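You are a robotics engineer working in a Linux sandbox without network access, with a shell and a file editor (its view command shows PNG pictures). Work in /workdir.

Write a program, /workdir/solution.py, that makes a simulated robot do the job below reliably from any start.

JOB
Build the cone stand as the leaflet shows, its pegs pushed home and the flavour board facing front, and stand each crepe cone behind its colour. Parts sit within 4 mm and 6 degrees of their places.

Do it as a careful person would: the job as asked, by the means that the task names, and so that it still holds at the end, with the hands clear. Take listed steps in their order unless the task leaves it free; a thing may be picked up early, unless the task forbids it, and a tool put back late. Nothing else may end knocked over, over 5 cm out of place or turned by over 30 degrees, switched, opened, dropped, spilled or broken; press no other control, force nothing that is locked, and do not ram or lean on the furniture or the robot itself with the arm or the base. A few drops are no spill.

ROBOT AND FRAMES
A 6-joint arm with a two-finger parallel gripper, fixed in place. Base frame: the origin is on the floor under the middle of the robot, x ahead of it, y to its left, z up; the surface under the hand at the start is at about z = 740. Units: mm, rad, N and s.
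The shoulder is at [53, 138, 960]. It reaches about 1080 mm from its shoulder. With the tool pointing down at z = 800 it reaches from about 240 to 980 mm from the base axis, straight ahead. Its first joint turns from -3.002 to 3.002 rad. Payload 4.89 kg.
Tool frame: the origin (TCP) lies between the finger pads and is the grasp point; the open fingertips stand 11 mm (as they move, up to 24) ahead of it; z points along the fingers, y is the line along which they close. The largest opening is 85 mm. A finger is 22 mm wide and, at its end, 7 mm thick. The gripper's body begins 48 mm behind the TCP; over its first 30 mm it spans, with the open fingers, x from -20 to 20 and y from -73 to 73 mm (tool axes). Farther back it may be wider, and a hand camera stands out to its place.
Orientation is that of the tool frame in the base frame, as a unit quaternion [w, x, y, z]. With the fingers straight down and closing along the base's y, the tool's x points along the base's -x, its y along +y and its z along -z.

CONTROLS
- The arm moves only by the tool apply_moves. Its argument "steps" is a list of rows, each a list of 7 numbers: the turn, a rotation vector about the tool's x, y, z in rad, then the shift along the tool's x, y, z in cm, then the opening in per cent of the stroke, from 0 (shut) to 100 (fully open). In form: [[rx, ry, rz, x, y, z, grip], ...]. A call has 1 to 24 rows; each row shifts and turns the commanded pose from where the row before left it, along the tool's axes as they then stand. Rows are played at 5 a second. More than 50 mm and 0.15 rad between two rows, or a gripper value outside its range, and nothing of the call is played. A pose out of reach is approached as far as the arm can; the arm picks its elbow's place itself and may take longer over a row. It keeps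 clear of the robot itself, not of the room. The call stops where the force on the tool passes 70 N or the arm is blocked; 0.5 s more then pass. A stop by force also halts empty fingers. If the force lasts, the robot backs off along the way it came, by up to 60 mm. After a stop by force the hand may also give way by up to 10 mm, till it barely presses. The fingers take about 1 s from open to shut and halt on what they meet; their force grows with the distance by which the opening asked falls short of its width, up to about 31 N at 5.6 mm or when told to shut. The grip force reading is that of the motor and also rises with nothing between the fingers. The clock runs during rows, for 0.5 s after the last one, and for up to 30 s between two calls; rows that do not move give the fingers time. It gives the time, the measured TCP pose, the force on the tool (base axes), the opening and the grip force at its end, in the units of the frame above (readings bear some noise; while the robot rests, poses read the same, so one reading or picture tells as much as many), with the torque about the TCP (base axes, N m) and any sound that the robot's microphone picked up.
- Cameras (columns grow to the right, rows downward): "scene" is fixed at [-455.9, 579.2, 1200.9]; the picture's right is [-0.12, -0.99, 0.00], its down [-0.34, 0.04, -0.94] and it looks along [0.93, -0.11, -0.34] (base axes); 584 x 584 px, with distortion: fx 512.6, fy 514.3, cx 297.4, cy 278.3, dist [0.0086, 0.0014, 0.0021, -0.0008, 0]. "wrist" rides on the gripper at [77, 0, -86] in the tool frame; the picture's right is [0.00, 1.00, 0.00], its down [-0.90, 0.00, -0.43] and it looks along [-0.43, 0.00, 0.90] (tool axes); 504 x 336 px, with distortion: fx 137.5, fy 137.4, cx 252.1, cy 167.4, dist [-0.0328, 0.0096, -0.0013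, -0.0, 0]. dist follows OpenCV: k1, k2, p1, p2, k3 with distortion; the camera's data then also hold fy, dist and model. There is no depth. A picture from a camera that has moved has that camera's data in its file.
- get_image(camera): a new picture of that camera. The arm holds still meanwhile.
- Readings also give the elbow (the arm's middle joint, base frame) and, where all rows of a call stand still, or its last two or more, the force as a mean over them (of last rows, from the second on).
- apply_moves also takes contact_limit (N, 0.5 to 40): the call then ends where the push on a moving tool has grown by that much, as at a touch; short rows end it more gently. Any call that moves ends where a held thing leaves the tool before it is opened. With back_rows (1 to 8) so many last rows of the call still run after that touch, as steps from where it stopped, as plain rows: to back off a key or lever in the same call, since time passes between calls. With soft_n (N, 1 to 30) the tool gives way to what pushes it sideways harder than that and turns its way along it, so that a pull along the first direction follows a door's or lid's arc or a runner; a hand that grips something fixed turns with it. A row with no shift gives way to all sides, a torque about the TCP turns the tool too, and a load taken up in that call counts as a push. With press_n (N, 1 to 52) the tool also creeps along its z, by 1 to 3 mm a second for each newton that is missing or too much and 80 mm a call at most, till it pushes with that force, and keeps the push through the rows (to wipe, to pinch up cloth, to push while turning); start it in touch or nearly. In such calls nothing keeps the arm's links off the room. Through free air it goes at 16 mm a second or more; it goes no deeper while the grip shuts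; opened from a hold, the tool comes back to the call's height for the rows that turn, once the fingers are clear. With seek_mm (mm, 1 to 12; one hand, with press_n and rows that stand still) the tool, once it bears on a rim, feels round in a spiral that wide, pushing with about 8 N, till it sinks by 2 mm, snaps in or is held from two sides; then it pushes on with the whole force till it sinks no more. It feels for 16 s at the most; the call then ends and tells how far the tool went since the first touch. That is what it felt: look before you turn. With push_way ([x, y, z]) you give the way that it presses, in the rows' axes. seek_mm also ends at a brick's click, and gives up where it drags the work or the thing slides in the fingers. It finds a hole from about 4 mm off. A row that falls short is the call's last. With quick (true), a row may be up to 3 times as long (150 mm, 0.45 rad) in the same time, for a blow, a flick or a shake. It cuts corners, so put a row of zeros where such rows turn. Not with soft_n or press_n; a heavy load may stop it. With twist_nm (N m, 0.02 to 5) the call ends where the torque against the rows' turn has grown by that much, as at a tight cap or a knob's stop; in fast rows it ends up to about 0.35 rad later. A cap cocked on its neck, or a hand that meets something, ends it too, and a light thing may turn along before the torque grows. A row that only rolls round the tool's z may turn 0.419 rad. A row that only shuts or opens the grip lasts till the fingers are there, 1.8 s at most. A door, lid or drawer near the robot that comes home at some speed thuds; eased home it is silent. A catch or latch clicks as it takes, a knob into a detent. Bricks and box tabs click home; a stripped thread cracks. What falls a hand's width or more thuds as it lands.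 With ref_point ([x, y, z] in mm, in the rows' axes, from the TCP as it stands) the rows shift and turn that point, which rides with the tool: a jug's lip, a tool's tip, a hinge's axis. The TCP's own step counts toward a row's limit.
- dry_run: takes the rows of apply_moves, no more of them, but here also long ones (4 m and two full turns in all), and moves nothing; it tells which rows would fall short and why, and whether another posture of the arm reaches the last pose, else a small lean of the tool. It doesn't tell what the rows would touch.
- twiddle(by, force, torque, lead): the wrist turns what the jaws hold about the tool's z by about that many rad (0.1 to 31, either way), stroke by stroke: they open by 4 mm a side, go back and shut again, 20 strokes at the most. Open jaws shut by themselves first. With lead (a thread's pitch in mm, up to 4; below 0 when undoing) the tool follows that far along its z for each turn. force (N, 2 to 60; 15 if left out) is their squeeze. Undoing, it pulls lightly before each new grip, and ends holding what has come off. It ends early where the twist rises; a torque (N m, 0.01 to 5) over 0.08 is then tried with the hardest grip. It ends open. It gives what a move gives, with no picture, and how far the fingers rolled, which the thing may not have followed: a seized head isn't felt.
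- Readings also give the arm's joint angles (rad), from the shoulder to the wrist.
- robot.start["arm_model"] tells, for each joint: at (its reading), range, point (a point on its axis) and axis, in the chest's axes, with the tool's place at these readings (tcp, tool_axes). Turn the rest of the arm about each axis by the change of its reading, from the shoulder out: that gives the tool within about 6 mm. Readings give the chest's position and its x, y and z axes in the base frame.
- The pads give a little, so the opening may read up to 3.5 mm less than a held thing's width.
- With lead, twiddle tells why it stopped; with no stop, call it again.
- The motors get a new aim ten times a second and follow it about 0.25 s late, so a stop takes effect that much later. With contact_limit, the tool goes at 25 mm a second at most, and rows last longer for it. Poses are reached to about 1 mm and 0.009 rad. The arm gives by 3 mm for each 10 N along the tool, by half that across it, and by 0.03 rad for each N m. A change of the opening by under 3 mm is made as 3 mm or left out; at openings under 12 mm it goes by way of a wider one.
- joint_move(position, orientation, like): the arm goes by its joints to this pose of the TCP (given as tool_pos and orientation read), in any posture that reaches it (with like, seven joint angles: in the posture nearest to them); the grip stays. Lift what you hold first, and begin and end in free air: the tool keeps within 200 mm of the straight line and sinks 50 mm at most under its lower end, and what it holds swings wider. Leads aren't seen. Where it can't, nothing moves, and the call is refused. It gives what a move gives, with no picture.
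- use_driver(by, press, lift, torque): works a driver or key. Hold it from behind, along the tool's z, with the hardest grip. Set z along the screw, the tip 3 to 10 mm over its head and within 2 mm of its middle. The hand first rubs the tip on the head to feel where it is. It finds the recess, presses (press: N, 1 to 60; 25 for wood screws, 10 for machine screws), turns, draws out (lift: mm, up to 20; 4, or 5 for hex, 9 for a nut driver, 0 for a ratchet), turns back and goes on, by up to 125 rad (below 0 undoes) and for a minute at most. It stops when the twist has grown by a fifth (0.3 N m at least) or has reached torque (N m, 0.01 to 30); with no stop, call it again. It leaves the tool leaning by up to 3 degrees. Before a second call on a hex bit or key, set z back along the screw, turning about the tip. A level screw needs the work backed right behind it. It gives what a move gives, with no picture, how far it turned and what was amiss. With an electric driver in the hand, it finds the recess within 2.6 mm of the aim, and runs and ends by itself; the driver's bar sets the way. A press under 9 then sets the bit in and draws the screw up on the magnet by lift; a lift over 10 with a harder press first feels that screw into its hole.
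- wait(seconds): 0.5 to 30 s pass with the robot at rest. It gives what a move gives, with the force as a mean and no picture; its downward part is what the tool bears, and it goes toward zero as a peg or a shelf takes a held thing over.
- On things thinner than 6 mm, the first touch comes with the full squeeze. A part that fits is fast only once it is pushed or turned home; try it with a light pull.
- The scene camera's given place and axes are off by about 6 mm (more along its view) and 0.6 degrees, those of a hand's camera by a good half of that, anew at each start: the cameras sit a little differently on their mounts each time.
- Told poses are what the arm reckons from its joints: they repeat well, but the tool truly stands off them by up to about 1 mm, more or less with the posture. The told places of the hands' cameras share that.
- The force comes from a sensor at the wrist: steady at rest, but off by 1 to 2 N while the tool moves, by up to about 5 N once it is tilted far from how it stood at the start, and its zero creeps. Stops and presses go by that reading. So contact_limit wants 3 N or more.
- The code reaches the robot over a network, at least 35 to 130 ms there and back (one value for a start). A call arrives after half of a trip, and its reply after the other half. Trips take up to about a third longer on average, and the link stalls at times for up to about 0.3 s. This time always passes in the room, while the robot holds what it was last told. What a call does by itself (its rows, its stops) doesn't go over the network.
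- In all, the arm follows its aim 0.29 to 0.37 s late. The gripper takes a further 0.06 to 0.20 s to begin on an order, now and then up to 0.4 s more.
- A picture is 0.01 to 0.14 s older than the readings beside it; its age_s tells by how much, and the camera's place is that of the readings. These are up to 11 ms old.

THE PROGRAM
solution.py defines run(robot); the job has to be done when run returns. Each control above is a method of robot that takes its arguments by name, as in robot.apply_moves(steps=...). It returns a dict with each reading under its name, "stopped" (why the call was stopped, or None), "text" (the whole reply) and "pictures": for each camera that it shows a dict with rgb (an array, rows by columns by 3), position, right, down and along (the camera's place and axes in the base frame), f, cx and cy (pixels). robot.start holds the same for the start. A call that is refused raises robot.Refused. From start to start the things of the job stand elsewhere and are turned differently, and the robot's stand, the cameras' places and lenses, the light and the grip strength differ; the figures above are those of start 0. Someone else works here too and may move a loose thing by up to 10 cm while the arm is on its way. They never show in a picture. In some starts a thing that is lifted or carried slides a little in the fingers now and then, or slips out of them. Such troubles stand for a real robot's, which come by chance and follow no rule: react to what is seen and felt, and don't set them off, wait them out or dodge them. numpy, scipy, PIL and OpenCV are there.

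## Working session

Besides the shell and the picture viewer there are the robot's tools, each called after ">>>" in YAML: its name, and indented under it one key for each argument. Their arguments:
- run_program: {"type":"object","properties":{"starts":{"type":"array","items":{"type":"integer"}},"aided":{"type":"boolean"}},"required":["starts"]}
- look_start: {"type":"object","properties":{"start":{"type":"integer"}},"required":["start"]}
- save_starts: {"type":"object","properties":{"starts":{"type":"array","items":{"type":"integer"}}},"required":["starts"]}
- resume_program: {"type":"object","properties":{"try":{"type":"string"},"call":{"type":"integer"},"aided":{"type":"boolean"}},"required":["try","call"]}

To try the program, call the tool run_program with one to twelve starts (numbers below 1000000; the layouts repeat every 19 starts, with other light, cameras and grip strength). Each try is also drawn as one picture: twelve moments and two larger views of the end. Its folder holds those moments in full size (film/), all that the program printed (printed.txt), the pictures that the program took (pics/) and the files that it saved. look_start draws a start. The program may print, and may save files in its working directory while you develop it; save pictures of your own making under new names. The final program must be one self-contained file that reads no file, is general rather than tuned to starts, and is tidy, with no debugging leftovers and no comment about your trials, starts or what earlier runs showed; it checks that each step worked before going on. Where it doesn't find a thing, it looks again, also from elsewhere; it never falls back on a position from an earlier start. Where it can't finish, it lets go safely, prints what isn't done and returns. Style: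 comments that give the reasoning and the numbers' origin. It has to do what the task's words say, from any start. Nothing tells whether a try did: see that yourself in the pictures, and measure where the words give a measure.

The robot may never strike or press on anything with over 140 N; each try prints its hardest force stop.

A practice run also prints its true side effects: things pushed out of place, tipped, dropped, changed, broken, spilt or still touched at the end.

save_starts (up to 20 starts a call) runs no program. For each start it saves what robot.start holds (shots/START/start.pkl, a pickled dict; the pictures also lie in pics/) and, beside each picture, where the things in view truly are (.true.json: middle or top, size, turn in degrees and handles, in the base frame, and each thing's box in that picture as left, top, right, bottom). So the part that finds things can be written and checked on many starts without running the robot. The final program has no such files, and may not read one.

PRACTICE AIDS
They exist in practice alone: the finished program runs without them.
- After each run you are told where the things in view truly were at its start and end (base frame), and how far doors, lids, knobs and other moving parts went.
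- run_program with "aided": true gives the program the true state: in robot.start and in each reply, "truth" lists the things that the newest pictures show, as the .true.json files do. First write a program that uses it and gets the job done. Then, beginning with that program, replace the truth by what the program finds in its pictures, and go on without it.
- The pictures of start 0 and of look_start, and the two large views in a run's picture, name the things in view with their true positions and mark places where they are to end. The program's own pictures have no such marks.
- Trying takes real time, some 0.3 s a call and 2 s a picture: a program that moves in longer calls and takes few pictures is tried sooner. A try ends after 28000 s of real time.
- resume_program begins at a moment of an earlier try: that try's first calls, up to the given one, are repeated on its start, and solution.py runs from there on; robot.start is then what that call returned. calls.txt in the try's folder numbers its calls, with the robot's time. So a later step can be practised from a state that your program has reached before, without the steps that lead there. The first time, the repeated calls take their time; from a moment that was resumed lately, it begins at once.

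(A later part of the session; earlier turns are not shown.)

```bash
cd /workdir && cat final.sh; sed -n 1,700p solution.py
```

```text
#!/bin/sh
# builds the final program: the sources without their trace lines
cd /workdir && cat src/*.py | grep -v -E '^\s*trace\(|# trace$' > solution.py && python3 -m py_compile solution.py && rm -rf __pycache__ && wc -l solution.py
grep -n trace solution.py; awk 'length>100{print FNR": "$0}' solution.py; python3 -m pyflakes solution.py 2>/dev/null
"""Builds the cone stand in the leaflet's order and fills it with the crepe cones.

Every part is found by its colours in the hand camera and then measured by fitting the edges
of its shape. Each part is measured again just before it is gripped, in the fingers, and
after it is let go. All places of the stand are reckoned from the plinth, whose board groove
marks the front. Units: mm, rad, N. Poses are 4 x 4 matrices.
"""
import itertools

import cv2
import numpy as np
from scipy.ndimage import gaussian_filter1d
from scipy.optimize import linear_sum_assignment
from scipy.spatial import KDTree
from scipy.spatial.distance import cdist
from scipy.spatial.transform import Rotation

X, Y, UP = np.eye(3)


class Trouble(Exception):
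    """A step has gone wrong in a way that calls for another attempt, or for stopping."""


class Dropped(Trouble):
    """The part has slipped out of the fingers."""


# ------------------------------------------------------------------------------------ poses

def pose(place=(0, 0, 0), turn=(0, 0, 0)):
    """The pose with this origin and this rotation vector."""
    m = np.eye(4)
    m[:3, :3] = Rotation.from_rotvec(np.array(turn, float)).as_matrix()
    m[:3, 3] = place
    return m


def level(place, yaw=0.):
    return pose(place, (0, 0, yaw))


def inv(m):
    return np.linalg.inv(m)


def put(m, points):
    return np.asarray(points, float) @ m[:3, :3].T + m[:3, 3]


def shifted(m, by):
    """The pose moved along the base's axes."""
    return pose(by) @ m


def turn_of(m):
    return Rotation.from_matrix(m[:3, :3]).as_rotvec()


def yaw_of(m):
    return np.arctan2(m[1, 0], m[0, 0])


def lean_of(m):
    return np.arccos(np.clip(m[2, 2], -1, 1))


def wrap(angle):
    return (angle + np.pi) % (2 * np.pi) - np.pi


def heading(yaw):
    return np.array([np.cos(yaw), np.sin(yaw), 0.])


def norm(v, axis=None):
    return np.linalg.norm(v, axis=axis)


def turned(m, count):
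    """The pose, turned about its own z in so many even steps."""
    return [m @ level(0, 2 * np.pi * i / count) for i in range(count)]


def blend(poses):
    """The mean of poses that lie close together."""
    return pose(np.mean([m[:3, 3] for m in poses], 0),
                Rotation.from_matrix([m[:3, :3] for m in poses]).mean().as_rotvec())


# ----------------------------------------------------------------------------------- shapes

def oblong(x, y, length, width, cut=0.):
    """The outline of a rectangle round (x, y), with its corners cut off if asked."""
    a, b = length / 2, width / 2
    if cut:
        half = [(a - cut, -b), (a, cut - b), (a, b - cut), (a - cut, b)]
    else:
        half = [(a, -b), (a, b)]
    return np.vstack([half, -np.array(half)]) + (x, y)


def circle(x, y, radius, n=24):
    t = np.arange(n) * 2 * np.pi / n
    return np.c_[x + radius * np.cos(t), y + radius * np.sin(t)]


def spread(length, step):
    """Fractions along an edge, about a step apart and clear of its rounded ends."""
    n = max(1, int((length - 2) / step))
    return .5 + (np.arange(n) - (n - 1) / 2) * step / length


# Stands an outline drawn in (y, z) upright, with its thickness along x.
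UPRIGHT = np.array([[0., 0, 1, 0], [1, 0, 0, 0], [0, 1, 0, 0], [0, 0, 0, 1]])


class Prism:
    """An outline with holes, drawn out from one height to another."""
    CELLS = 4  # per mm, in the raster that tells what is solid

    def __init__(self, loops, low, high, frame=np.eye(4), top_only=False):
        self.loops = [np.array(loop, float) for loop in loops]
        self.frame, self.top_only = frame, top_only
        self.low = np.r_[self.loops[0].min(0), low]
        self.high = np.r_[self.loops[0].max(0), high]
        size = np.ceil((self.high - self.low)[:2] * self.CELLS).astype(int) + 2
        self.raster = np.zeros(size[::-1], np.uint8)
        for i, loop in enumerate(self.loops):
            corners = np.round((loop - self.low[:2]) * self.CELLS).astype(np.int32)
            cv2.fillPoly(self.raster, [corners], int(i == 0))

    def hides(self, points, eye):
        """Which of the points lie behind the prism as seen from the eye."""
        back = inv(self.frame)
        start = put(back, points)
        ray = put(back, eye) - start
        ray[abs(ray) < 1e-9] = 1e-9
        t0, t1 = (self.low - start) / ray, (self.high - start) / ray
        enter = np.maximum(np.minimum(t0, t1).max(1), 0)
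        leave = np.minimum(np.maximum(t0, t1).min(1), 1)
        hit = enter < leave
        t = enter[hit, None] + (leave - enter)[hit, None] * np.linspace(.01, .99, 24)
        at = start[hit, None, :2] + t[..., None] * ray[hit, None, :2] - self.low[:2]
        cell = np.round(at * self.CELLS).astype(int)
        hit[hit] = self.raster[cell[..., 1], cell[..., 0]].any(1)
        return hit

    def edges(self, step):
        """Points on the edges, each with the edge's direction and a way out of the solid."""
        rows = []
        low, high = self.low[2], self.high[2]
        for k, loop in enumerate(self.loops):
            side = np.roll(loop, -1, 0) - loop
            length = norm(side, 1)
            along = side / length[:, None]
            sense = np.sign(np.sum(loop[:, 0] * side[:, 1] - loop[:, 1] * side[:, 0]))
            out = (-sense if k else sense) * np.c_[along[:, 1], -along[:, 0]]
            for i, corner in enumerate(loop):
                for z, up in ((high, 1),) if self.top_only else ((high, 1), (low, -1)):
                    if length[i] > 2.5:
                        rows += [[*(corner + f * side[i]), z, *along[i], 0, *out[i], up]
                                 for f in spread(length[i], step)]
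                # Short edges get their points closer, as they alone fix a plate seen edge-on.
                if k == 0 and not self.top_only and out[i] @ out[i - 1] < .8:
                    rows += [[*corner, low + f * (high - low), 0, 0, 1, *(out[i] + out[i - 1]), 0]
                             for f in spread(high - low, min(step, (high - low) / 12))]
        rows = np.array(rows).reshape(-1, 3, 3) @ self.frame[:3, :3].T
        rows[:, 0] += self.frame[:3, 3]
        return rows

    def face(self):
        """Points 4 mm apart on the upper end face."""
        cells = np.argwhere(self.raster[::4 * self.CELLS, ::4 * self.CELLS])[:, ::-1]
        return put(self.frame, np.c_[4 * cells + self.low[:2], np.full(len(cells), self.high[2])])


class Shape:
    """A part made of prisms. Its origin is the middle of its underside."""
    rough = 1.

    def __init__(self, *prisms, step=3.):
        self.prisms = prisms
        if step:
            self.rows = np.vstack([p.edges(step) for p in prisms])
            self.skin = np.vstack([self.rows[:, 0]] + [p.face() for p in prisms])
            self.middle = (self.skin.min(0) + self.skin.max(0)) / 2

    def edges(self, eye):
        return self.rows

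    def hides(self, points, eye):
        return np.any([p.hides(points, eye) for p in self.prisms], 0)


class ConeShape:
    """A crepe cone, with its origin at its tip. Its outline depends on where the eye is."""
    RIM, SLEEVE, TOP = 129., 104., 139.
    rough = 2.  # its rim waves by 2 mm, so edges are matched twice as loosely

    def __init__(self):
        self.skin = np.vstack([self.ring(z, 36, 0)[:, 0] for z in np.arange(self.RIM, 0, -8)]
                              + [np.c_[circle(0, 0, r), np.full(24, z)]
                                 for r, z in ((19, self.RIM + 6), (8, self.TOP))])
        self.middle = self.TOP / 2 * UP
        self.cream = np.vstack([np.c_[circle(0, 0, r, 12), np.full(12, self.TOP - .6 * r)]
                                for r in (3, 6, 9)])
        self.crepe = np.vstack([np.c_[circle(0, 0, r), np.full(24, z)] for r, z in (
            (24.6, 109), (25, 116), (25.4, 123), (23, self.RIM))])

    def radius(self, z):
        return np.interp(z, [0, self.SLEEVE, self.RIM], [2, 23.8, 25.2])

    def ring(self, z, n, up):
        out = np.c_[circle(0, 0, 1, n), np.zeros(n)]
        return np.stack([out * self.radius(z) + z * UP, np.cross(UP, out), out + up * UP], 1)

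    def edges(self, eye):
        rows = [self.ring(self.RIM, 48, 1), self.ring(self.SLEEVE, 36, 0)]
        slope = .21
        z = np.arange(4, self.RIM - 4, 3.)
        # The line of sight grazes the flank where the flank's normal is square to it.
        grazing = (self.radius(0) + slope * eye[2]) / max(norm(eye[:2]), 1e-6)
        if abs(grazing) < .9:
            for side in (-1, 1):
                out = heading(np.arctan2(eye[1], eye[0]) + side * np.arccos(grazing))
                at = self.radius(z)[:, None] * out + z[:, None] * UP
                rows.append(np.stack(np.broadcast_arrays(at, UP + slope * out, 2 * out), 1))
        return np.vstack(rows)

    def hides(self, points, eye):
        ray = eye - points
        ray /= norm(ray, 1)[:, None]
        nearest = -(points[:, :2] * ray[:, :2]).sum(1) / ((ray[:, :2] ** 2).sum(1) + 1e-9)
        at_rim = (self.RIM - 1 - points[:, 2]) / np.where(abs(ray[:, 2]) < 1e-6, 1e-6, ray[:, 2])
        t = np.c_[at_rim, nearest[:, None] + np.linspace(-30, 30, 13)].clip(1, None)
        at = points[:, None] + t[..., None] * ray[:, None]
        inside = (at[..., 2] > 0) & (at[..., 2] < self.RIM)
        return (inside & (norm(at[..., :2], 2) < self.radius(at[..., 2]) - .3)).any(1)


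# The kit's measures, from close pictures of its parts. In the plinth's frame x runs to the
# right and y to the back, as seen from the stand's front.
PLINTH_TOP = 26.
GROOVE_DEPTH = 18.
CHEEK_X, CHEEK_Y, BOARD_Y = 112., 10., -76.
TENON_Y, TENON_HEIGHT = 37., 30.
SHOULDERS = (92., 132.)  # front and back, over the cheek's foot
SHELF_THICK = 12.
HOLE_PITCH = 68.
PEG_HEAD = (2.5, 18.5)  # its span along the peg's x; the shank points to -x
BOARD_HEIGHT = 58.


def cheek_outline():
    """The stepped outline of a cheek and the two peg holes in its tenons."""
    outline, holes = [(-70, 0), (70, 0)], []
    for y, z in ((TENON_Y, SHOULDERS[1]), (-TENON_Y, SHOULDERS[0])):
        top = z + TENON_HEIGHT
        outline += [(69.7 if y > 0 else 0, z), (y + 12.9, z), (y + 12.9, top - 3.2),
                    (y + 9.7, top), (y - 9.7, top), (y - 12.9, top - 3.2), (y - 12.9, z),
                    (0 if y > 0 else -69.7, z)]
        holes.append(oblong(y, z + 16.7, 11.5, 11.2))
    return [outline] + holes


PLINTH = Shape(Prism([oblong(0, 0, 280, 180), oblong(0, BOARD_Y, 180.9, 8.6)]
                     + [oblong(x, CHEEK_Y, 9.1, 139.9) for x in (-CHEEK_X, CHEEK_X)],
                     0, PLINTH_TOP, top_only=True), step=4.)
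CHEEK = Shape(Prism(cheek_outline(), -4.3, 4.3, UPRIGHT), step=5.)
SHELF = Shape(Prism([oblong(0, 0, 290, 55.9, 3)]
                    + [oblong(x, 0, 10.2, 27.4) for x in (-CHEEK_X, CHEEK_X)]
                    + [circle(x, 0, 18.2) for x in (-HOLE_PITCH, 0, HOLE_PITCH)],
                    0, SHELF_THICK))
PEG = Shape(Prism([oblong(10.5, 0, 15.4, 15.2)], 0, 15.9),
            Prism([[(2.8, -4.9), (2.8, 4.9), (-13.5, 4.9), (-18, 2.6), (-18, -2.6), (-13.5, -4.9)]],
                  0, 7.2), step=1.5)
BOARD = Shape(Prism([oblong(0, 0, 180, 8)], 0, BOARD_HEIGHT))
CONE = ConeShape()
RACK = Shape(Prism([oblong(0, 0, 96, 160)], 0, 20))
HOLDER = Shape(Prism([oblong(0, 0, 120, 40)], 0, 20))
TRAY_HOLES = [(x, y) for x in (-75, 0, 75) for y in (-37, 37)]
TRAY = Shape(Prism([oblong(0, 0, 224, 144)] + [circle(*hole, 18.2) for hole in TRAY_HOLES], 70, 80),
             *[Prism([oblong(x, 0, 6, 144)], 0, 70) for x in (-109, 109)], step=5.)
LEAFLET = Shape(Prism([oblong(0, 150, 420, 300)], -2, 0, pose(turn=(1.06, 0, 0))), step=8.)


def lying(shape, about=X, angle=0.):
    """The pose of a part that is turned so, and rests on z = 0 with its middle over the origin."""
    at = pose(turn=angle * about)
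    return shifted(at, (*-put(at, shape.middle)[:2], -put(at, shape.skin)[:, 2].min()))


QUARTER = np.pi / 2
RESTS = {  # the ways in which each kind of part stays on a table
    "cheek": [lying(CHEEK, Y, a) for a in (QUARTER, -QUARTER)],
    "shelf": [lying(SHELF)],
    "peg": [lying(PEG), lying(PEG, Y, QUARTER)]
    + [lying(PEG, X, a) for a in (QUARTER, -QUARTER, np.pi)],
    "board": [lying(BOARD)] + [lying(BOARD, about, a) for about in (X, Y)
                               for a in (QUARTER, -QUARTER)] + [lying(BOARD, X, np.pi)],
    "cone": [lying(CONE, Y, QUARTER - .2)]}


def tip_reach(opening):
    """How far the fingertips stand ahead of the TCP: they swing on links of 57.5 mm, which
    gives the stated 11 mm when open and 24 mm when shut."""
    return np.sqrt(57.5 ** 2 - (opening / 2 - 5.7) ** 2) - 33


def hand_shape(opening):
    """The gripper in the tool's frame, grown by about 2 mm, to mask it in pictures."""
    half, tip = opening / 2, tip_reach(opening)
    prisms = [Prism([[(-45, -150), (45, -150), (45, -80), (22, -52), (-22, -52), (-45, -80)]],
                    -23, 23, UPRIGHT)]
    for side in (-1, 1):
        pad = [(half + 1, tip + 2), (half + 16, tip + 2), (half + 16, tip - 40),
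               (half + 1, tip - 40)]
        links = [(half - 1, tip - 36), (half + 35, tip - 43), (75, -90), (0, -90), (3, -75)]
        prisms += [Prism([np.array(pad) * (side, 1)], -13, 13, UPRIGHT),
                   Prism([np.array(links) * (side, 1)], -21, 21, UPRIGHT)]
    return Shape(*prisms, step=None)


def hand_boxes(width, opening):
    """The room that the hand takes up between two openings, as boxes in the tool's frame that
    are mirrored in y: x from, x to, y from, y to, z from, z to."""
    inner, half, tip = width / 2, opening / 2, tip_reach(width)
    return np.array([(-11, 11, inner, half + 8, tip - 6, tip),  # fingertip
                     (-11.5, 11.5, inner, half + 14, tip - 38, tip - 6),  # finger
                     (-18, 18, half, half + 32, tip - 55, tip - 38),  # its links
                     (-18, 18, 0, min(half + 45, 73), tip - 70, tip - 55),
                     (-20, 20, 0, 73, -103, tip - 70),
                     (-40, 40, 0, 40, -250, -103),  # body
                     (-58, -20, 0, 20, -122, -80),  # box on its back
                     (40, 104, 0, 16, -130, -84)])  # camera


def box_gaps(boxes, tool, points, floor):
    """How far each of the hand's boxes is from the points and from the floor's height."""
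    low, high = boxes[:, ::2], boxes[:, 1::2]
    at = put(inv(tool), points)
    at = at[at[:, 2] < 35]
    at[:, 1] = abs(at[:, 1])
    beyond = np.maximum(low - at[:, None], at[:, None] - high)
    gaps = (norm(beyond.clip(0), 2) + beyond.max(2).clip(None, 0)).min(0, initial=99)
    rise = np.array([tool[2, 0], -abs(tool[2, 1]), tool[2, 2]])
    return np.minimum(gaps, tool[2, 3] + np.minimum(low * rise, high * rise).sum(1) - floor)
< truncated lines 353-402 >
...n"]
    return pose(reading["tool_pos"], Rotation.from_quat([x, y, z, w]).as_rotvec())


class Mount:
    """Where the hand camera sits on the tool: as told, and the error of that."""

    def __init__(self):
        self.samples = []
        self.told = np.eye(4)
        self.error = np.eye(4)
        self.green = (-.3, -.3, 4.5)  # the table's colour, till a picture has shown it

    def learn(self, tool, camera):
        # The tool's orientation is read to three decimals only, so several are averaged.
        if len(self.samples) < 12:
            self.samples.append(inv(tool) @ camera)
            self.told = blend(self.samples)


class View:
    """One picture of the hand camera with all that is needed to project into it."""
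    hands = {}

    def __init__(self, picture, reading, mount):
        self.rgb = np.asarray(picture["rgb"], np.float32)
        self.mount = mount
        axes = np.array([picture["right"], picture["down"], picture["along"]], float).T
        self.told = pose(picture["position"], Rotation.from_matrix(axes).as_rotvec())
        mount.learn(tool_pose(reading), self.told)
        self.focus = np.array([picture["f"], picture.get("fy", picture["f"])])
        # The told centre counts from the picture's corner, indices from a pixel's middle.
        self.centre = np.array([picture["cx"], picture["cy"]]) - .5
        self.dist = np.array(picture.get("dist", np.zeros(5)), float)
        opening = int(round(np.clip(reading["width"], 0, 85)))
        if opening not in View.hands:
            View.hands[opening] = hand_shape(opening)
        self.hand = View.hands[opening]
        self.layers = None

    @property
    def camera(self):
        return self.told @ self.mount.error

    @property
    def tool(self):
        return self.told @ inv(self.mount.told)

    @property
    def eye(self):
        return self.camera[:3, 3]

    def pixels(self, points, camera=None):
        """Projects base-frame points; those behind or far beside the lens land outside."""
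        local = put(inv(self.camera if camera is None else camera), points)
        depth = np.maximum(local[..., 2], 1e-3)
        x, y = (local[..., 0] / depth).clip(-4, 4), (local[..., 1] / depth).clip(-4, 4)
        k1, k2, p1, p2, k3 = self.dist
        r2 = x * x + y * y
        gain = 1 + r2 * (k1 + r2 * (k2 + r2 * k3))
        bent = np.stack([x * gain + 2 * p1 * x * y + p2 * (r2 + 2 * x * x),
                         y * gain + p1 * (r2 + 2 * y * y) + 2 * p2 * x * y], -1)
        return np.where(local[..., 2:] > 10, bent * self.focus + self.centre, -99.)

    def shows(self, points, things=(), margin=6):
        """Which points are in the picture and hidden neither by the hand nor by the things."""
        uv = self.pixels(points)
        size = np.array(self.rgb.shape[1::-1])
        seen = ((uv > margin) & (uv < size - margin)).all(1)
        for shape, at in [(self.hand, self.tool)] + [(t.shape, t.at) for t in things]:
            if seen.any():
                back = inv(at)
                seen[seen] = ~shape.hides(put(back, points[seen]), put(back, self.eye))
        return seen

    def colours(self):
        """Maps of how well each pixel fits each material, and of where the hand is not.

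        Colours are log ratios taken against the green table in the same picture, which
        cancels the exposure and the colour cast."""
        if self.layers is None:
            log = np.log(cv2.GaussianBlur(self.rgb, (0, 0), .6) + 4)
            red, blue, light = log[..., 0] - log[..., 1], log[..., 2] - log[..., 1], log[..., 1]
            table = (red < -.08) & (blue < -.1) & (light > np.percentile(light, 90) - 1.2)
            if table.sum() > 1500:
                self.mount.green = [np.median(c[table]) for c in (red, blue, light)]
            red, blue, light = (c - g for c, g in zip((red, blue, light), self.mount.green))

            def over(value, low, high):
                return np.clip((value - low) / (high - low), 0, 1)

            # Where the red channel is at its limit, lit wood looks paler than it is.
            glare = over(log[..., 0], np.log(235), np.log(255))
            wood = (over(red + .15 * glare, .22, .34) * over(red, .9, .7)
                    * over(blue - .07 * glare, .03, -.05))
            self.layers = {
                "free": self.unhidden(),
                "green": (over(red + .15 * glare, .24, .14) * over(blue, .25, .15)
                          * over(light, -1.6, -1.1)),
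                "wood": wood * over(light, -1.5, -1),
                "pale": wood * over(light, -.15, .15),
                "walnut": (over(red, .28, .37) * over(blue, -.16, -.06) * over(light, .25, .05)
                           * over(light, -1.3, -.9)),
                "white": (over(red, .08, .16) * over(red, .42, .34) * over(blue, -.06, .04)
                          * over(blue, .4, .3) * over(light, -.1, .3)),
                "blue": over(blue - red, .25, .5) * over(blue, .15, .35),
                # These two hold in the hand's shadow too. A crepe is yellower than any wood.
                "cream": (over(red, .08, .16) * over(red, .5, .42) * over(blue, -.2, -.1)
                          * over(blue, .4, .3)),
                "crepe": over(red, .3, .4) * over(blue, -.13, -.23),
                "tint": np.dstack([red, blue, light])}
        return self.layers

    def rays(self):
        """The lines of sight of every fourth pixel, in the base frame."""
        rows, columns = self.rgb.shape[:2]
        grid = np.stack(np.meshgrid(np.arange(1.5, columns, 4), np.arange(1.5, rows, 4)), -1)
        flat = (grid - self.centre) / self.focus
        r2 = (flat ** 2).sum(2, keepdims=True)
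        flat /= 1 + r2 * (self.dist[0] + r2 * self.dist[1])
        return np.dstack([flat, np.ones_like(r2)]) @ self.camera[:3, :3].T

    def widened(self, coarse):
        """A mask over the rays, shrunk by one of them and brought to the picture's size."""
        return cv2.resize(cv2.erode(coarse.astype(np.float32), np.ones((3, 3))),
                          self.rgb.shape[1::-1])

    def unhidden(self):
        far = put(inv(self.tool), self.eye + 300 * self.rays())
        hidden = self.hand.hides(far.reshape(-1, 3), put(inv(self.tool), self.eye))
        return self.widened(~hidden.reshape(far.shape[:2]))

    def sample(self, layer, points):
        uv = self.pixels(points).astype(np.float32)
        if uv.ndim == 2:
            return self.sample(layer, np.asarray(points)[None])[0]
        return cv2.remap(self.colours()[layer], uv[..., 0], uv[..., 1], cv2.INTER_LINEAR)

    def edges_near(self, points, directions, reach):
        """For points on a shape's edges: the picture's best edge within reach (pixels) of
        each, the normal along which it was sought, and how much it can be trusted."""
        uv = self.pixels(points)
        along = self.pixels(points + .5 * directions) - uv
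        along /= norm(along, 1)[:, None] + 1e-9
        normal = np.c_[-along[:, 1], along[:, 0]]
        steps = np.arange(-reach - 2, reach + 2.01, .25)
        strip = (uv[:, None, None] + steps[:, None, None] * normal[:, None, None]
                 + np.array([-1., 0, 1])[:, None] * along[:, None, None])
        strip = strip.reshape(len(uv), -1, 2).astype(np.float32)
        profile = cv2.remap(self.rgb, strip[..., 0], strip[..., 1], cv2.INTER_CUBIC)
        profile = profile.reshape(len(uv), len(steps), 3, 3).mean(2)
        slope = 4 * norm(gaussian_filter1d(profile, 1.8, axis=1, order=1), 2)
        peak = np.zeros_like(slope)
        peak[:, 1:-1] = (slope[:, 1:-1] >= slope[:, :-2]) & (slope[:, 1:-1] > slope[:, 2:])
        # Near edges are preferred, lest a strong neighbour take the place of a weak one.
        merit = (peak * (abs(steps) <= reach) * np.minimum(slope, 45)
                 * np.exp(-.5 * (steps / (.6 * reach)) ** 2))
        i, k = np.arange(len(uv)), merit.argmax(1).clip(1, len(steps) - 2)
        left, mid, right = slope[i, k - 1], slope[i, k], slope[i, k + 1]
        between = (.5 * (left - right) / np.minimum(left - 2 * mid + right, -1e-6)).clip(-1, 1)
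        # The grain makes slopes of about 4 grey levels a pixel.
        trust = np.where(merit.max(1) > 0, ((mid - 4) / 18).clip(0, 1), 0)
        return uv + (steps[k] + .25 * between)[:, None] * normal, normal, trust


# ---------------------------------------------------------------------------- fitting edges

# How far each kind of fit may move a pose: mm along, then rad about, the thing's own axes.
ON_TABLE, ANY_WAY = (8, 8, 0, 0, 0, .15), (6, 6, 6, .1, .1, .1)
COARSE = (5, 4, 3, 2, 1.5, 1.5)  # pixels within which edges are sought, round by round


def match(view, thing, others, reach):
    """The thing's visible edge points in its own frame, and what the picture shows there."""
    rows = thing.shape.edges(put(inv(thing.at), view.eye))
    rows = rows[rows[:, 0, 2] >= thing.sunk - .01]
    seen = view.shows(put(thing.at, rows[:, 0] + .45 * rows[:, 2]),
                      [thing] + [t for t in others if t is not thing])
    rows = rows[seen]
    if not len(rows):
        return None
    found = view.edges_near(put(thing.at, rows[:, 0]), rows[:, 1] @ thing.at[:3, :3].T,
                            max(reach, 1.5 * thing.shape.rough))
    return (rows[:, 0], *found)


def solve(misses, trust, start, leeway, reach):
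    """One robust Gauss-Newton step for misses(x), held toward x = 0 by the leeway."""
    leeway = np.asarray(leeway, float)
    free = np.flatnonzero(leeway)
    miss = misses(start)
    slopes = np.stack([(misses(start + 1e-4 * np.eye(len(start))[i]) - miss) / 1e-4
                       for i in free], 1)
    pull = leeway[free] ** -2
    step = np.zeros(len(free))
    for _ in range(8):
        weight = trust / (1 + ((miss + slopes @ step) / (.25 * reach)) ** 2)
        step = np.linalg.solve(slopes.T @ (slopes * weight[:, None]) + np.diag(pull),
                               -slopes.T @ (weight * miss) - pull * start[free])
    result = start.copy()
    result[free] += step
    return result


def samples(layer, views, points, things):
    """A colour map's values at those of the points that the things don't hide, from all views."""
    return np.concatenate([view.sample(layer, points)[view.shows(points, things)]
                           for view in views])


def cone_bonus(cone, views, others):
    """A cone's rim hardly stands out from wood, while a shelf's hole passes for one. So its
    score rises by up to 0.15 where cream and crepe are seen, and falls by 0.35 where not."""
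    # The crepe's band is so narrow that half of its points take on their neighbours' colours.
    seen = [samples(layer, views, put(cone.at, points), [cone, *others]) / enough
            for layer, points, enough in (("cream", CONE.cream, .9), ("crepe", CONE.crepe, .45))]
    return .5 * (min(1, *[s.mean() if len(s) else .7 for s in seen]) - .7)


def agreement(group, views, others=()):
    """The share of the things' visible edge points that have an edge within a pixel. A few
    points agree by chance, so what is hardly in view gets a low score."""
    hits = []
    for view, thing in itertools.product(views, group):
        found = match(view, thing, [*group, *others], 1.5)
        if found:
            points, uv, normal, trust = found
            miss = ((view.pixels(put(thing.at, points)) - uv) * normal).sum(1)
            hits.extend(np.interp(abs(miss), (.7, 1.3), (1, 0)) * (trust > .15))
    share = sum(hits) / max(len(hits), 30 + 15 * (len(views) + len(group)))
    return share + (cone_bonus(group[0], views, others) if group[0].name == "cone" else 0)


def fit(group, views, others=(), leeway=ON_TABLE, reaches=COARSE, frame=None):
    """Moves a group of things as one till their edges lie on the pictures', and returns the
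    agreement. The leeway counts along the frame's axes, by default the first thing's."""
    frame = group[0].at if frame is None else frame
    seats = [inv(frame) @ thing.at for thing in group]
    x = np.zeros(6)
    for reach in reaches:
        found = [(view, seat, match(view, thing, [*group, *others], reach))
                 for view in views for thing, seat in zip(group, seats)]
        found = [(view, put(seat, f[0]), *f[1:]) for view, seat, f in found if f]
        if not found:
            return 0.

        def misses(x):
            at = frame @ pose(x[:3], x[3:])
            return np.concatenate([((view.pixels(put(at, points)) - uv) * normal).sum(1)
                                   for view, points, uv, normal, _ in found])

        x = solve(misses, np.concatenate([f[4] for f in found]), x, leeway,
                  reach * group[0].shape.rough)
        for thing, seat in zip(group, seats):
            thing.at = frame @ pose(x[:3], x[3:]) @ seat
    return agreement(group, views, others)


def calibrate(mount, views, thing):
    """Finds the camera's true mount, and the pose and height of a flat thing that was seen with
    the hand turned and tilted in several ways."""
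    mount.error, start = np.eye(4), thing.at
    # The mount is told to about 4 mm and 0.007 rad. The table's height is held far tighter than
    # it is told, as some thousand edge points pull at it, all with the same error.
    leeway = [5] * 3 + [.01] * 3 + [10, 10, .25, .1]

    def sighting(view):
        # Till the mount is known, each view puts the thing in a place of its own.
        trials = [thing.copy(start @ level((x, y, 0), yaw)) for x in range(-9, 10, 3)
                  for y in range(-9, 10, 3) for yaw in (-.025, 0, .025)]
        best = max(trials, key=lambda t: agreement([t], [view]))
        fit([best], [view], (), (4, 4, 4, .005, .005, .03), (2, 1.5, 1.5))
        return best

    def misses(x):
        at, error = start @ level(x[6:9], x[9]), pose(x[:3], x[3:6])
        return np.concatenate([
            ((view.pixels(put(at, points), view.told @ error) - uv) * normal).sum(1)
            for view, points, uv, normal, _ in found])

    x, sightings = np.zeros(len(leeway)), [sighting(view) for view in views]
    for scale in (6, 2, 1.5, 1.5):
        found = [match(view, seen, (), min(scale, 2)) for view, seen in zip(views, sightings)]
        found = [(view, *f) for view, f in zip(views, found) if f]
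        if found:
            x = solve(misses, np.concatenate([f[4] for f in found]), x, leeway, scale)
        mount.error, thing.at = pose(x[:3], x[3:6]), start @ level(x[6:9], x[9])
        sightings = [thing] * len(views)


# ------------------------------------------------------------------------ finding by colour

def patch(length, width, x=0., y=0.):
    return [oblong(x, y, length, width)]


def border(length, width, gap, depth, x=0., y=0.):
    return [oblong(x, y, length + 2 * (gap + depth), width + 2 * (gap + depth)),
            oblong(x, y, length + 2 * gap, width + 2 * gap)]


def ring(inner, outer):
    return [circle(0, 0, outer), circle(0, 0, inner)]
```

>>> run_program:
  starts: [22,23,24,33,36,105]

```text
start 22: the program ran to its end; ended at 1350 s after 679 calls; force stops 0; side effects: none; picture: runs/035_start22/film.png
truly, at the start (base frame, mm): stand plinth middle [517.0, 368.0, 753.0], turned 131.0 degrees; stand cheek middle [333.0, 558.0, 825.0], turned -47.0 degrees; stand cheek middle [371.0, 518.0, 825.0], turned -47.0 degrees; cone shelf middle [306.0, 361.0, 746.0], turned -43.0 degrees; locking peg middle [85.0, 541.0, 748.0], turned -69.0 degrees; locking peg middle [570.0, 6.0, 748.0], turned -22.0 degrees; red crepe cone middle [819.0, 180.0, 814.0], turned -48.0 degrees; yellow crepe cone middle [813.0, 74.0, 814.0], turned -48.0 degrees; brown crepe cone middle [713.0, 184.0, 814.0], turned -48.0 degrees; cone shelf middle [537.0, 130.0, 746.0], turned -43.0 degrees; locking peg middle [193.0, 523.0, 748.0], turned 135.0 degrees; locking peg middle [681.0, 93.0, 748.0], turned -17.0 degrees; red crepe cone middle [869.0, 126.0, 814.0], turned -48.0 degrees; yellow crepe cone middle [763.0, 129.0,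 814.0], turned -48.0 degrees; brown crepe cone middle [769.0, 235.0, 814.0], turned -48.0 degrees; flavour board middle [341.0, 703.0, 773.0], turned 19.0 degrees
truly, at the end (base frame, mm): stand plinth middle [517.0, 368.0, 753.0], turned 131.0 degrees; stand cheek middle [582.0, 277.0, 829.0], turned 131.0 degrees; stand cheek middle [436.0, 446.0, 829.0], turned 131.0 degrees; cone shelf middle [538.0, 385.0, 846.0], turned 131.0 degrees; locking peg middle [406.0, 425.0, 900.0], turned 131.0 degrees; locking peg middle [556.0, 250.0, 900.0], turned -49.0 degrees; red crepe cone middle [526.0, 286.0, 886.0], turned 157.0 degrees; yellow crepe cone middle [538.0, 385.0, 846.0], turned -172.0 degrees; brown crepe cone middle [437.0, 389.0, 886.0], turned 86.0 degrees; cone shelf middle [482.0, 337.0, 886.0], turned 131.0 degrees; locking peg middle [462.0, 473.0, 860.0], turned 131.0 degrees; red crepe cone middle [582.0, 334.0, 846.0], turned -158.0 degrees; yellow crepe cone middle [482.0, 337.0, 886.0], turned 13.0 degrees; brown crepe cone middle [494.0, 437.0, 846.0], turned -69.0 degrees; grooved block middle [352.0, 538.0, 750.0], turned -47.0 degrees; grooved block middle [342.0, 700.0, 749.0], turned -71.0 degrees
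The stand is built and filled.

start 23: the program ran to its end; ended at 1174 s after 643 calls; force stops 0; side effects: none; picture: runs/035_start23/film.png
truly, at the start (base frame, mm): stand plinth middle [530.0, 400.0, 753.0], turned -40.0 degrees; stand cheek middle [345.0, 584.0, 825.0], turned -55.0 degrees; stand cheek middle [377.0, 538.0, 825.0], turned -55.0 degrees; cone shelf middle [283.0, 376.0, 746.0], turned -62.0 degrees; locking peg middle [144.0, 510.0, 748.0], turned 62.0 degrees; locking peg middle [649.0, -23.0, 748.0], turned 87.0 degrees; red crepe cone middle [789.0, 187.0, 814.0], turned -32.0 degrees; yellow crepe cone middle [811.0, 84.0, 814.0], turned -32.0 degrees; brown crepe cone middle [686.0, 162.0, 814.0], turned -32.0 degrees; cone shelf middle [535.0, 146.0, 746.0], turned 133.0 degrees; locking peg middle [187.0, 562.0, 748.0], turned 137.0 degrees; locking peg middle [568.0, 8.0, 748.0], turned -43.0 degrees; red crepe cone middle [851.0, 148.0, 814.0], turned -32.0 degrees; yellow crepe cone middle [748.0, 123.0, 814.0], turned -32.0 degrees; brown crepe cone middle [726.0, 227.0, 814.0], turned -32.0 degrees; flavour board middle [276.0, 666.0, 773.0], turned 14.0 degrees
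truly, at the end (base frame, mm): stand plinth middle [530.0, 400.0, 753.0], turned -40.0 degrees; stand cheek middle [450.0, 479.0, 829.0], turned -40.0 degrees; stand cheek middle [623.0, 337.0, 829.0], turned -40.0 degrees; cone shelf middle [513.0, 380.0, 846.0], turned 140.0 degrees; locking peg middle [144.0, 510.0, 748.0], turned 62.0 degrees; locking peg middle [649.0, -23.0, 748.0], turned 87.0 degrees; red crepe cone middle [789.0, 187.0, 814.0], turned -32.0 degrees; yellow crepe cone middle [811.0, 84.0, 814.0], turned -32.0 degrees; brown crepe cone middle [686.0, 162.0, 814.0], turned -32.0 degrees; cone shelf middle [535.0, 146.0, 746.0], turned 133.0 degrees; locking peg middle [187.0, 562.0, 748.0], turned 137.0 degrees; locking peg middle [568.0, 8.0, 748.0], turned -43.0 degrees; red crepe cone middle [851.0, 148.0, 814.0], turned -32.0 degrees; yellow crepe cone middle [748.0, 123.0, 814.0], turned -32.0 degrees; brown crepe cone middle [726.0, 227.0, 814.0], turned -32.0 degrees; flavour board middle [276.0, 666.0, 773.0], turned 14.0 degrees
Stopped, as the shelf could not be put in its place.
Not in place: shelf, peg, peg, peg, peg, board, cone, cone, cone, cone, cone, cone.

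start 24: the program ran to its end; ended at 1101 s after 575 calls; force stops 0; side effects: none; picture: runs/035_start24/film.png
truly, at the start (base frame, mm): stand plinth middle [525.0, 525.0, 753.0], turned -54.0 degrees; stand cheek middle [317.0, 700.0, 825.0], turned -44.0 degrees; stand cheek middle [357.0, 661.0, 825.0], turned -44.0 degrees; cone shelf middle [273.0, 468.0, 746.0], turned -45.0 degrees; locking peg middle [157.0, 741.0, 748.0], turned 16.0 degrees; locking peg middle [664.0, 213.0, 748.0], turned -70.0 degrees; red crepe cone middle [776.0, 358.0, 814.0], turned -30.0 degrees; yellow crepe cone middle [802.0, 255.0, 814.0], turned -30.0 degrees; brown crepe cone middle [674.0, 329.0, 814.0], turned -30.0 degrees; cone shelf middle [530.0, 245.0, 746.0], turned -43.0 degrees; locking peg middle [132.0, 672.0, 748.0], turned 147.0 degrees; locking peg middle [757.0, 120.0, 748.0], turned 105.0 degrees; red crepe cone middle [840.0, 321.0, 814.0], turned -30.0 degrees; yellow crepe cone middle [738.0, 292.0, 814.0], turned -30.0 degrees; brown crepe cone middle [712.0, 395.0, 814.0], turned -30.0 degrees; flavour board middle [310.0, 813.0, 773.0], turned 55.0 degrees
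truly, at the end (base frame, mm): stand plinth middle [525.0, 525.0, 753.0], turned -54.0 degrees; stand cheek middle [467.0, 621.0, 829.0], turned -54.0 degrees; stand cheek middle [599.0, 441.0, 829.0], turned -54.0 degrees; cone shelf middle [503.0, 510.0, 846.0], turned 126.0 degrees; locking peg middle [495.0, 646.0, 900.0], turned 126.0 degrees; locking peg middle [571.0, 416.0, 860.0], turned -54.0 degrees; red crepe cone middle [523.0, 608.0, 886.0], turned -9.0 degrees; yellow crepe cone middle [503.0, 510.0, 846.0], turned 81.0 degrees; brown crepe cone middle [543.0, 455.0, 846.0], turned 126.0 degrees; cone shelf middle [563.0, 553.0, 886.0], turned 126.0 degrees; locking peg middle [434.0, 603.0, 860.0], turned 127.0 degrees; locking peg middle [630.0, 460.0, 900.0], turned -54.0 degrees; red crepe cone middle [463.0, 564.0, 846.0], turned 34.0 degrees; yellow crepe cone middle [563.0, 553.0, 886.0], turned -9.0 degrees; brown crepe cone middle [603.0, 498.0, 886.0], turned -10.0 degrees; flavour board middle [463.0, 481.0, 777.0], turned -54.0 degrees
The stand is built and filled.

start 33: the program ran to its end; ended at 971 s after 548 calls; force stops 0; side effects: none; picture: runs/035_start33/film.png
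truly, at the start (base frame, mm): stand plinth middle [535.0, 371.0, 753.0], turned -35.0 degrees; stand cheek middle [374.0, 584.0, 825.0], turned -41.0 degrees; stand cheek middle [416.0, 547.0, 825.0], turned -41.0 degrees; cone shelf middle [260.0, 369.0, 746.0], turned -36.0 degrees; locking peg middle [249.0, 509.0, 748.0], turned 35.0 degrees; locking peg middle [655.0, -10.0, 748.0], turned -111.0 degrees; red crepe cone middle [789.0, 215.0, 814.0], turned -44.0 degrees; yellow crepe cone middle [788.0, 109.0, 814.0], turned -44.0 degrees; brown crepe cone middle [683.0, 212.0, 814.0], turned -44.0 degrees; cone shelf middle [497.0, 156.0, 746.0], turned -53.0 degrees; locking peg middle [168.0, 539.0, 748.0], turned 151.0 degrees; locking peg middle [758.0, 11.0, 748.0], turned -176.0 degrees; red crepe cone middle [842.0, 163.0, 814.0], turned -44.0 degrees; yellow crepe cone middle [736.0, 160.0, 814.0], turned -44.0 degrees; brown crepe cone middle [736.0, 266.0, 814.0], turned -44.0 degrees; flavour board middle [286.0, 644.0, 773.0], turned 40.0 degrees
truly, at the end (base frame, mm): stand plinth middle [535.0, 371.0, 753.0], turned -35.0 degrees; stand cheek middle [450.0, 443.0, 829.0], turned -35.0 degrees; stand cheek middle [633.0, 315.0, 829.0], turned -35.0 degrees; cone shelf middle [562.0, 409.0, 886.0], turned 145.0 degrees; locking peg middle [425.0, 415.0, 860.0], turned 145.0 degrees; red crepe cone middle [506.0, 448.0, 886.0], turned -8.0 degrees; yellow crepe cone middle [520.0, 349.0, 846.0], turned 11.0 degrees; brown crepe cone middle [576.0, 310.0, 846.0], turned 127.0 degrees; cone shelf middle [520.0, 349.0, 846.0], turned 145.0 degrees; locking peg middle [468.0, 475.0, 900.0], turned 145.0 degrees; red crepe cone middle [464.0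, 387.0, 846.0], turned 42.0 degrees; yellow crepe cone middle [562.0, 409.0, 886.0], turned -154.0 degrees; brown crepe cone middle [617.0, 370.0, 886.0], turned -80.0 degrees; flavour board middle [492.0, 308.0, 777.0], turned -35.0 degrees; grooved block middle [285.0, 645.0, 749.0], turned -50.0 degrees; grooved block middle [395.0, 566.0, 750.0], turned -41.0 degrees
The stand is built and filled.

start 36: the program ran to its end; ended at 1387 s after 677 calls; force stops 0; side effects: none; picture: runs/035_start36/film.png
truly, at the start (base frame, mm): stand plinth middle [611.0, 559.0, 753.0], turned -55.0 degrees; stand cheek middle [436.0, 783.0, 825.0], turned -32.0 degrees; stand cheek middle [483.0, 753.0, 825.0], turned -32.0 degrees; cone shelf middle [341.0, 573.0, 746.0], turned 143.0 degrees; locking peg middle [212.0, 700.0, 748.0], turned -166.0 degrees; locking peg middle [722.0, 277.0, 748.0], turned -36.0 degrees; red crepe cone middle [863.0, 389.0, 814.0], turned -37.0 degrees; yellow crepe cone middle [877.0, 284.0, 814.0], turned -37.0 degrees; brown crepe cone middle [759.0, 372.0, 814.0], turned -37.0 degrees; cone shelf middle [598.0, 314.0, 746.0], turned -45.0 degrees; locking peg middle [209.0, 779.0, 748.0], turned 163.0 degrees; locking peg middle [744.0, 184.0, 748.0], turned -78.0 degrees; red crepe cone middle [923.0, 345.0, 814.0], turned -37.0 degrees; yellow crepe cone middle [818.0, 328.0, 814.0], turned -37.0 degrees; brown crepe cone middle [804.0, 433.0, 814.0], turned -37.0 degrees; flavour board middle [318.0, 848.0, 773.0], turned 65.0 degrees
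truly, at the end (base frame, mm): stand plinth middle [611.0, 559.0, 753.0], turned -55.0 degrees; stand cheek middle [555.0, 657.0, 829.0], turned -55.0 degrees; stand cheek middle [683.0, 473.0, 829.0], turned -55.0 degrees; cone shelf middle [651.0, 586.0, 886.0], turned -55.0 degrees; locking peg middle [523.0, 638.0, 860.0], turned 125.0 degrees; locking peg middle [656.0, 448.0, 860.0], turned -55.0 degrees; red crepe cone middle [612.0, 642.0, 886.0], turned -92.0 degrees; yellow crepe cone middle [590.0, 544.0, 846.0], turned -16.0 degrees; brown crepe cone middle [628.0, 488.0, 846.0], turned 116.0 degrees; cone shelf middle [590.0, 544.0, 846.0], turned 125.0 degrees; locking peg middle [585.0, 680.0, 900.0], turned 125.0 degrees; locking peg middle [716.0, 490.0, 900.0], turned -55.0 degrees; red crepe cone middle [551.0, 600.0, 846.0], turned -57.0 degrees; yellow crepe cone middle [651.0, 586.0, 886.0], turned -91.0 degrees; brown crepe cone middle [689.0, 530.0, 886.0], turned -106.0 degrees; flavour board middle [548.0, 515.0, 777.0], turned -55.0 degrees
The stand is built and filled.

start 105: the program ran to its end; ended at 1135 s after 579 calls; force stops 0; side effects: none; picture: runs/035_start105/film.png
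truly, at the start (base frame, mm): stand plinth middle [640.0, 508.0, 753.0], turned -48.0 degrees; stand cheek middle [471.0, 701.0, 825.0], turned -56.0 degrees; stand cheek middle [502.0, 654.0, 825.0], turned -56.0 degrees; cone shelf middle [388.0, 476.0, 746.0], turned -40.0 degrees; locking peg middle [277.0, 490.0, 748.0], turned -47.0 degrees; locking peg middle [853.0, 72.0, 748.0], turned -7.0 degrees; red crepe cone middle [882.0, 317.0, 814.0], turned -46.0 degrees; yellow crepe cone middle [879.0, 211.0, 814.0], turned -46.0 degrees; brown crepe cone middle [776.0, 317.0, 814.0], turned -46.0 degrees; cone shelf middle [631.0, 206.0, 746.0], turned -52.0 degrees; locking peg middle [282.0, 694.0, 748.0], turned 112.0 degrees; locking peg middle [848.0, 149.0, 748.0], turned -70.0 degrees; red crepe cone middle [933.0, 263.0, 814.0], turned -46.0 degrees; yellow crepe cone middle [827.0, 264.0, 814.0], turned -46.0 degrees; brown crepe cone middle [831.0, 370.0, 814.0], turned -46.0 degrees; flavour board middle [421.0, 791.0, 773.0], turned 48.0 degrees
truly, at the end (base frame, mm): stand plinth middle [640.0, 508.0, 753.0], turned -48.0 degrees; stand cheek middle [573.0, 598.0, 829.0], turned -48.0 degrees; stand cheek middle [721.0, 430.0, 829.0], turned -48.0 degrees; cone shelf middle [619.0, 489.0, 846.0], turned 132.0 degrees; locking peg middle [542.0, 576.0, 860.0], turned 132.0 degrees; locking peg middle [751.0, 451.0, 900.0], turned -49.0 degrees; red crepe cone middle [629.0, 589.0, 886.0], turned 131.0 degrees; yellow crepe cone middle [619.0, 489.0, 846.0], turned -4.0 degrees; brown crepe cone middle [664.0, 438.0, 846.0], turned 113.0 degrees; cone shelf middle [674.0, 538.0, 886.0], turned 132.0 degrees; locking peg middle [598.0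, 624.0, 900.0], turned 132.0 degrees; locking peg middle [696.0, 403.0, 860.0], turned -48.0 degrees; red crepe cone middle [574.0, 540.0, 846.0], turned -17.0 degrees; yellow crepe cone middle [674.0, 538.0, 886.0], turned -93.0 degrees; brown crepe cone middle [720.0, 487.0, 886.0], turned -94.0 degrees; flavour board middle [583.0, 458.0, 777.0], turned -48.0 degrees
The stand is built and filled.
```

```bash
cd /workdir && cat runs/035_start23/printed.txt; cat runs/035_start23/calls.txt | tail -80; ls runs/035_start23 runs/035_start23/film
```

```text
Stopped, as the shelf could not be put in its place.
Not in place: shelf, peg, peg, peg, peg, board, cone, cone, cone, cone, cone, cone.
564 1023.8 s get_image
565 1026.3 s apply_moves
566 1026.3 s get_image
567 1028.2 s apply_moves
568 1028.3 s get_image
569 1031.4 s apply_moves
570 1031.5 s get_image
571 1034.4 s apply_moves
572 1034.4 s get_image
573 1040.5 s apply_moves
574 1040.5 s get_image
575 1042.8 s apply_moves
576 1042.9 s get_image
577 1045.2 s apply_moves
578 1045.2 s get_image
579 1047.5 s apply_moves
580 1047.6 s get_image
581 1049.5 s apply_moves
582 1049.5 s get_image
583 1052.2 s apply_moves
584 1052.3 s get_image
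585 1055.0 s apply_moves
586 1055.1 s get_image
587 1066.3 s apply_moves
588 1066.4 s get_image
589 1068.7 s apply_moves
590 1068.8 s get_image
591 1071.1 s apply_moves
592 1071.1 s get_image
593 1073.4 s apply_moves
594 1073.5 s get_image
595 1075.4 s apply_moves
596 1075.5 s get_image
597 1078.2 s apply_moves
598 1078.2 s get_image
599 1080.9 s apply_moves
600 1081.0 s get_image
601 1094.5 s apply_moves
602 1094.6 s get_image
603 1097.1 s apply_moves
604 1097.1 s get_image
605 1099.7 s apply_moves
606 1099.7 s get_image
607 1102.2 s apply_moves
608 1102.3 s get_image
609 1104.2 s apply_moves
610 1104.2 s get_image
611 1107.3 s apply_moves
612 1107.4 s get_image
613 1110.3 s apply_moves
614 1110.3 s get_image
615 1117.5 s apply_moves
616 1117.6 s get_image
617 1119.9 s apply_moves
618 1119.9 s get_image
619 1122.3 s apply_moves
620 1122.3 s get_image
621 1124.6 s apply_moves
622 1124.7 s get_image
623 1126.6 s apply_moves
624 1126.6 s get_image
625 1129.3 s apply_moves
626 1129.4 s get_image
627 1132.1 s apply_moves
628 1132.2 s get_image
629 1143.8 s apply_moves
630 1143.8 s get_image
631 1146.2 s apply_moves
632 1146.2 s get_image
633 1148.5 s apply_moves
634 1148.5 s get_image
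635 1150.9 s apply_moves
636 1150.9 s get_image
637 1152.8 s apply_moves
638 1152.9 s get_image
639 1155.6 s apply_moves
640 1155.6 s get_image
641 1158.4 s apply_moves
642 1158.4 s get_image
643 1173.5 s apply_moves
runs/035_start23:
calls.txt
film
film.png
pics
printed.txt
solution.py

runs/035_start23/film:
00_0s.png
01_30s.png
02_103s.png
03_143s.png
04_200s.png
05_261s.png
06_389s.png
07_494s.png
08_688s.png
09_851s.png
10_1104s.png
11_1174s.png
```

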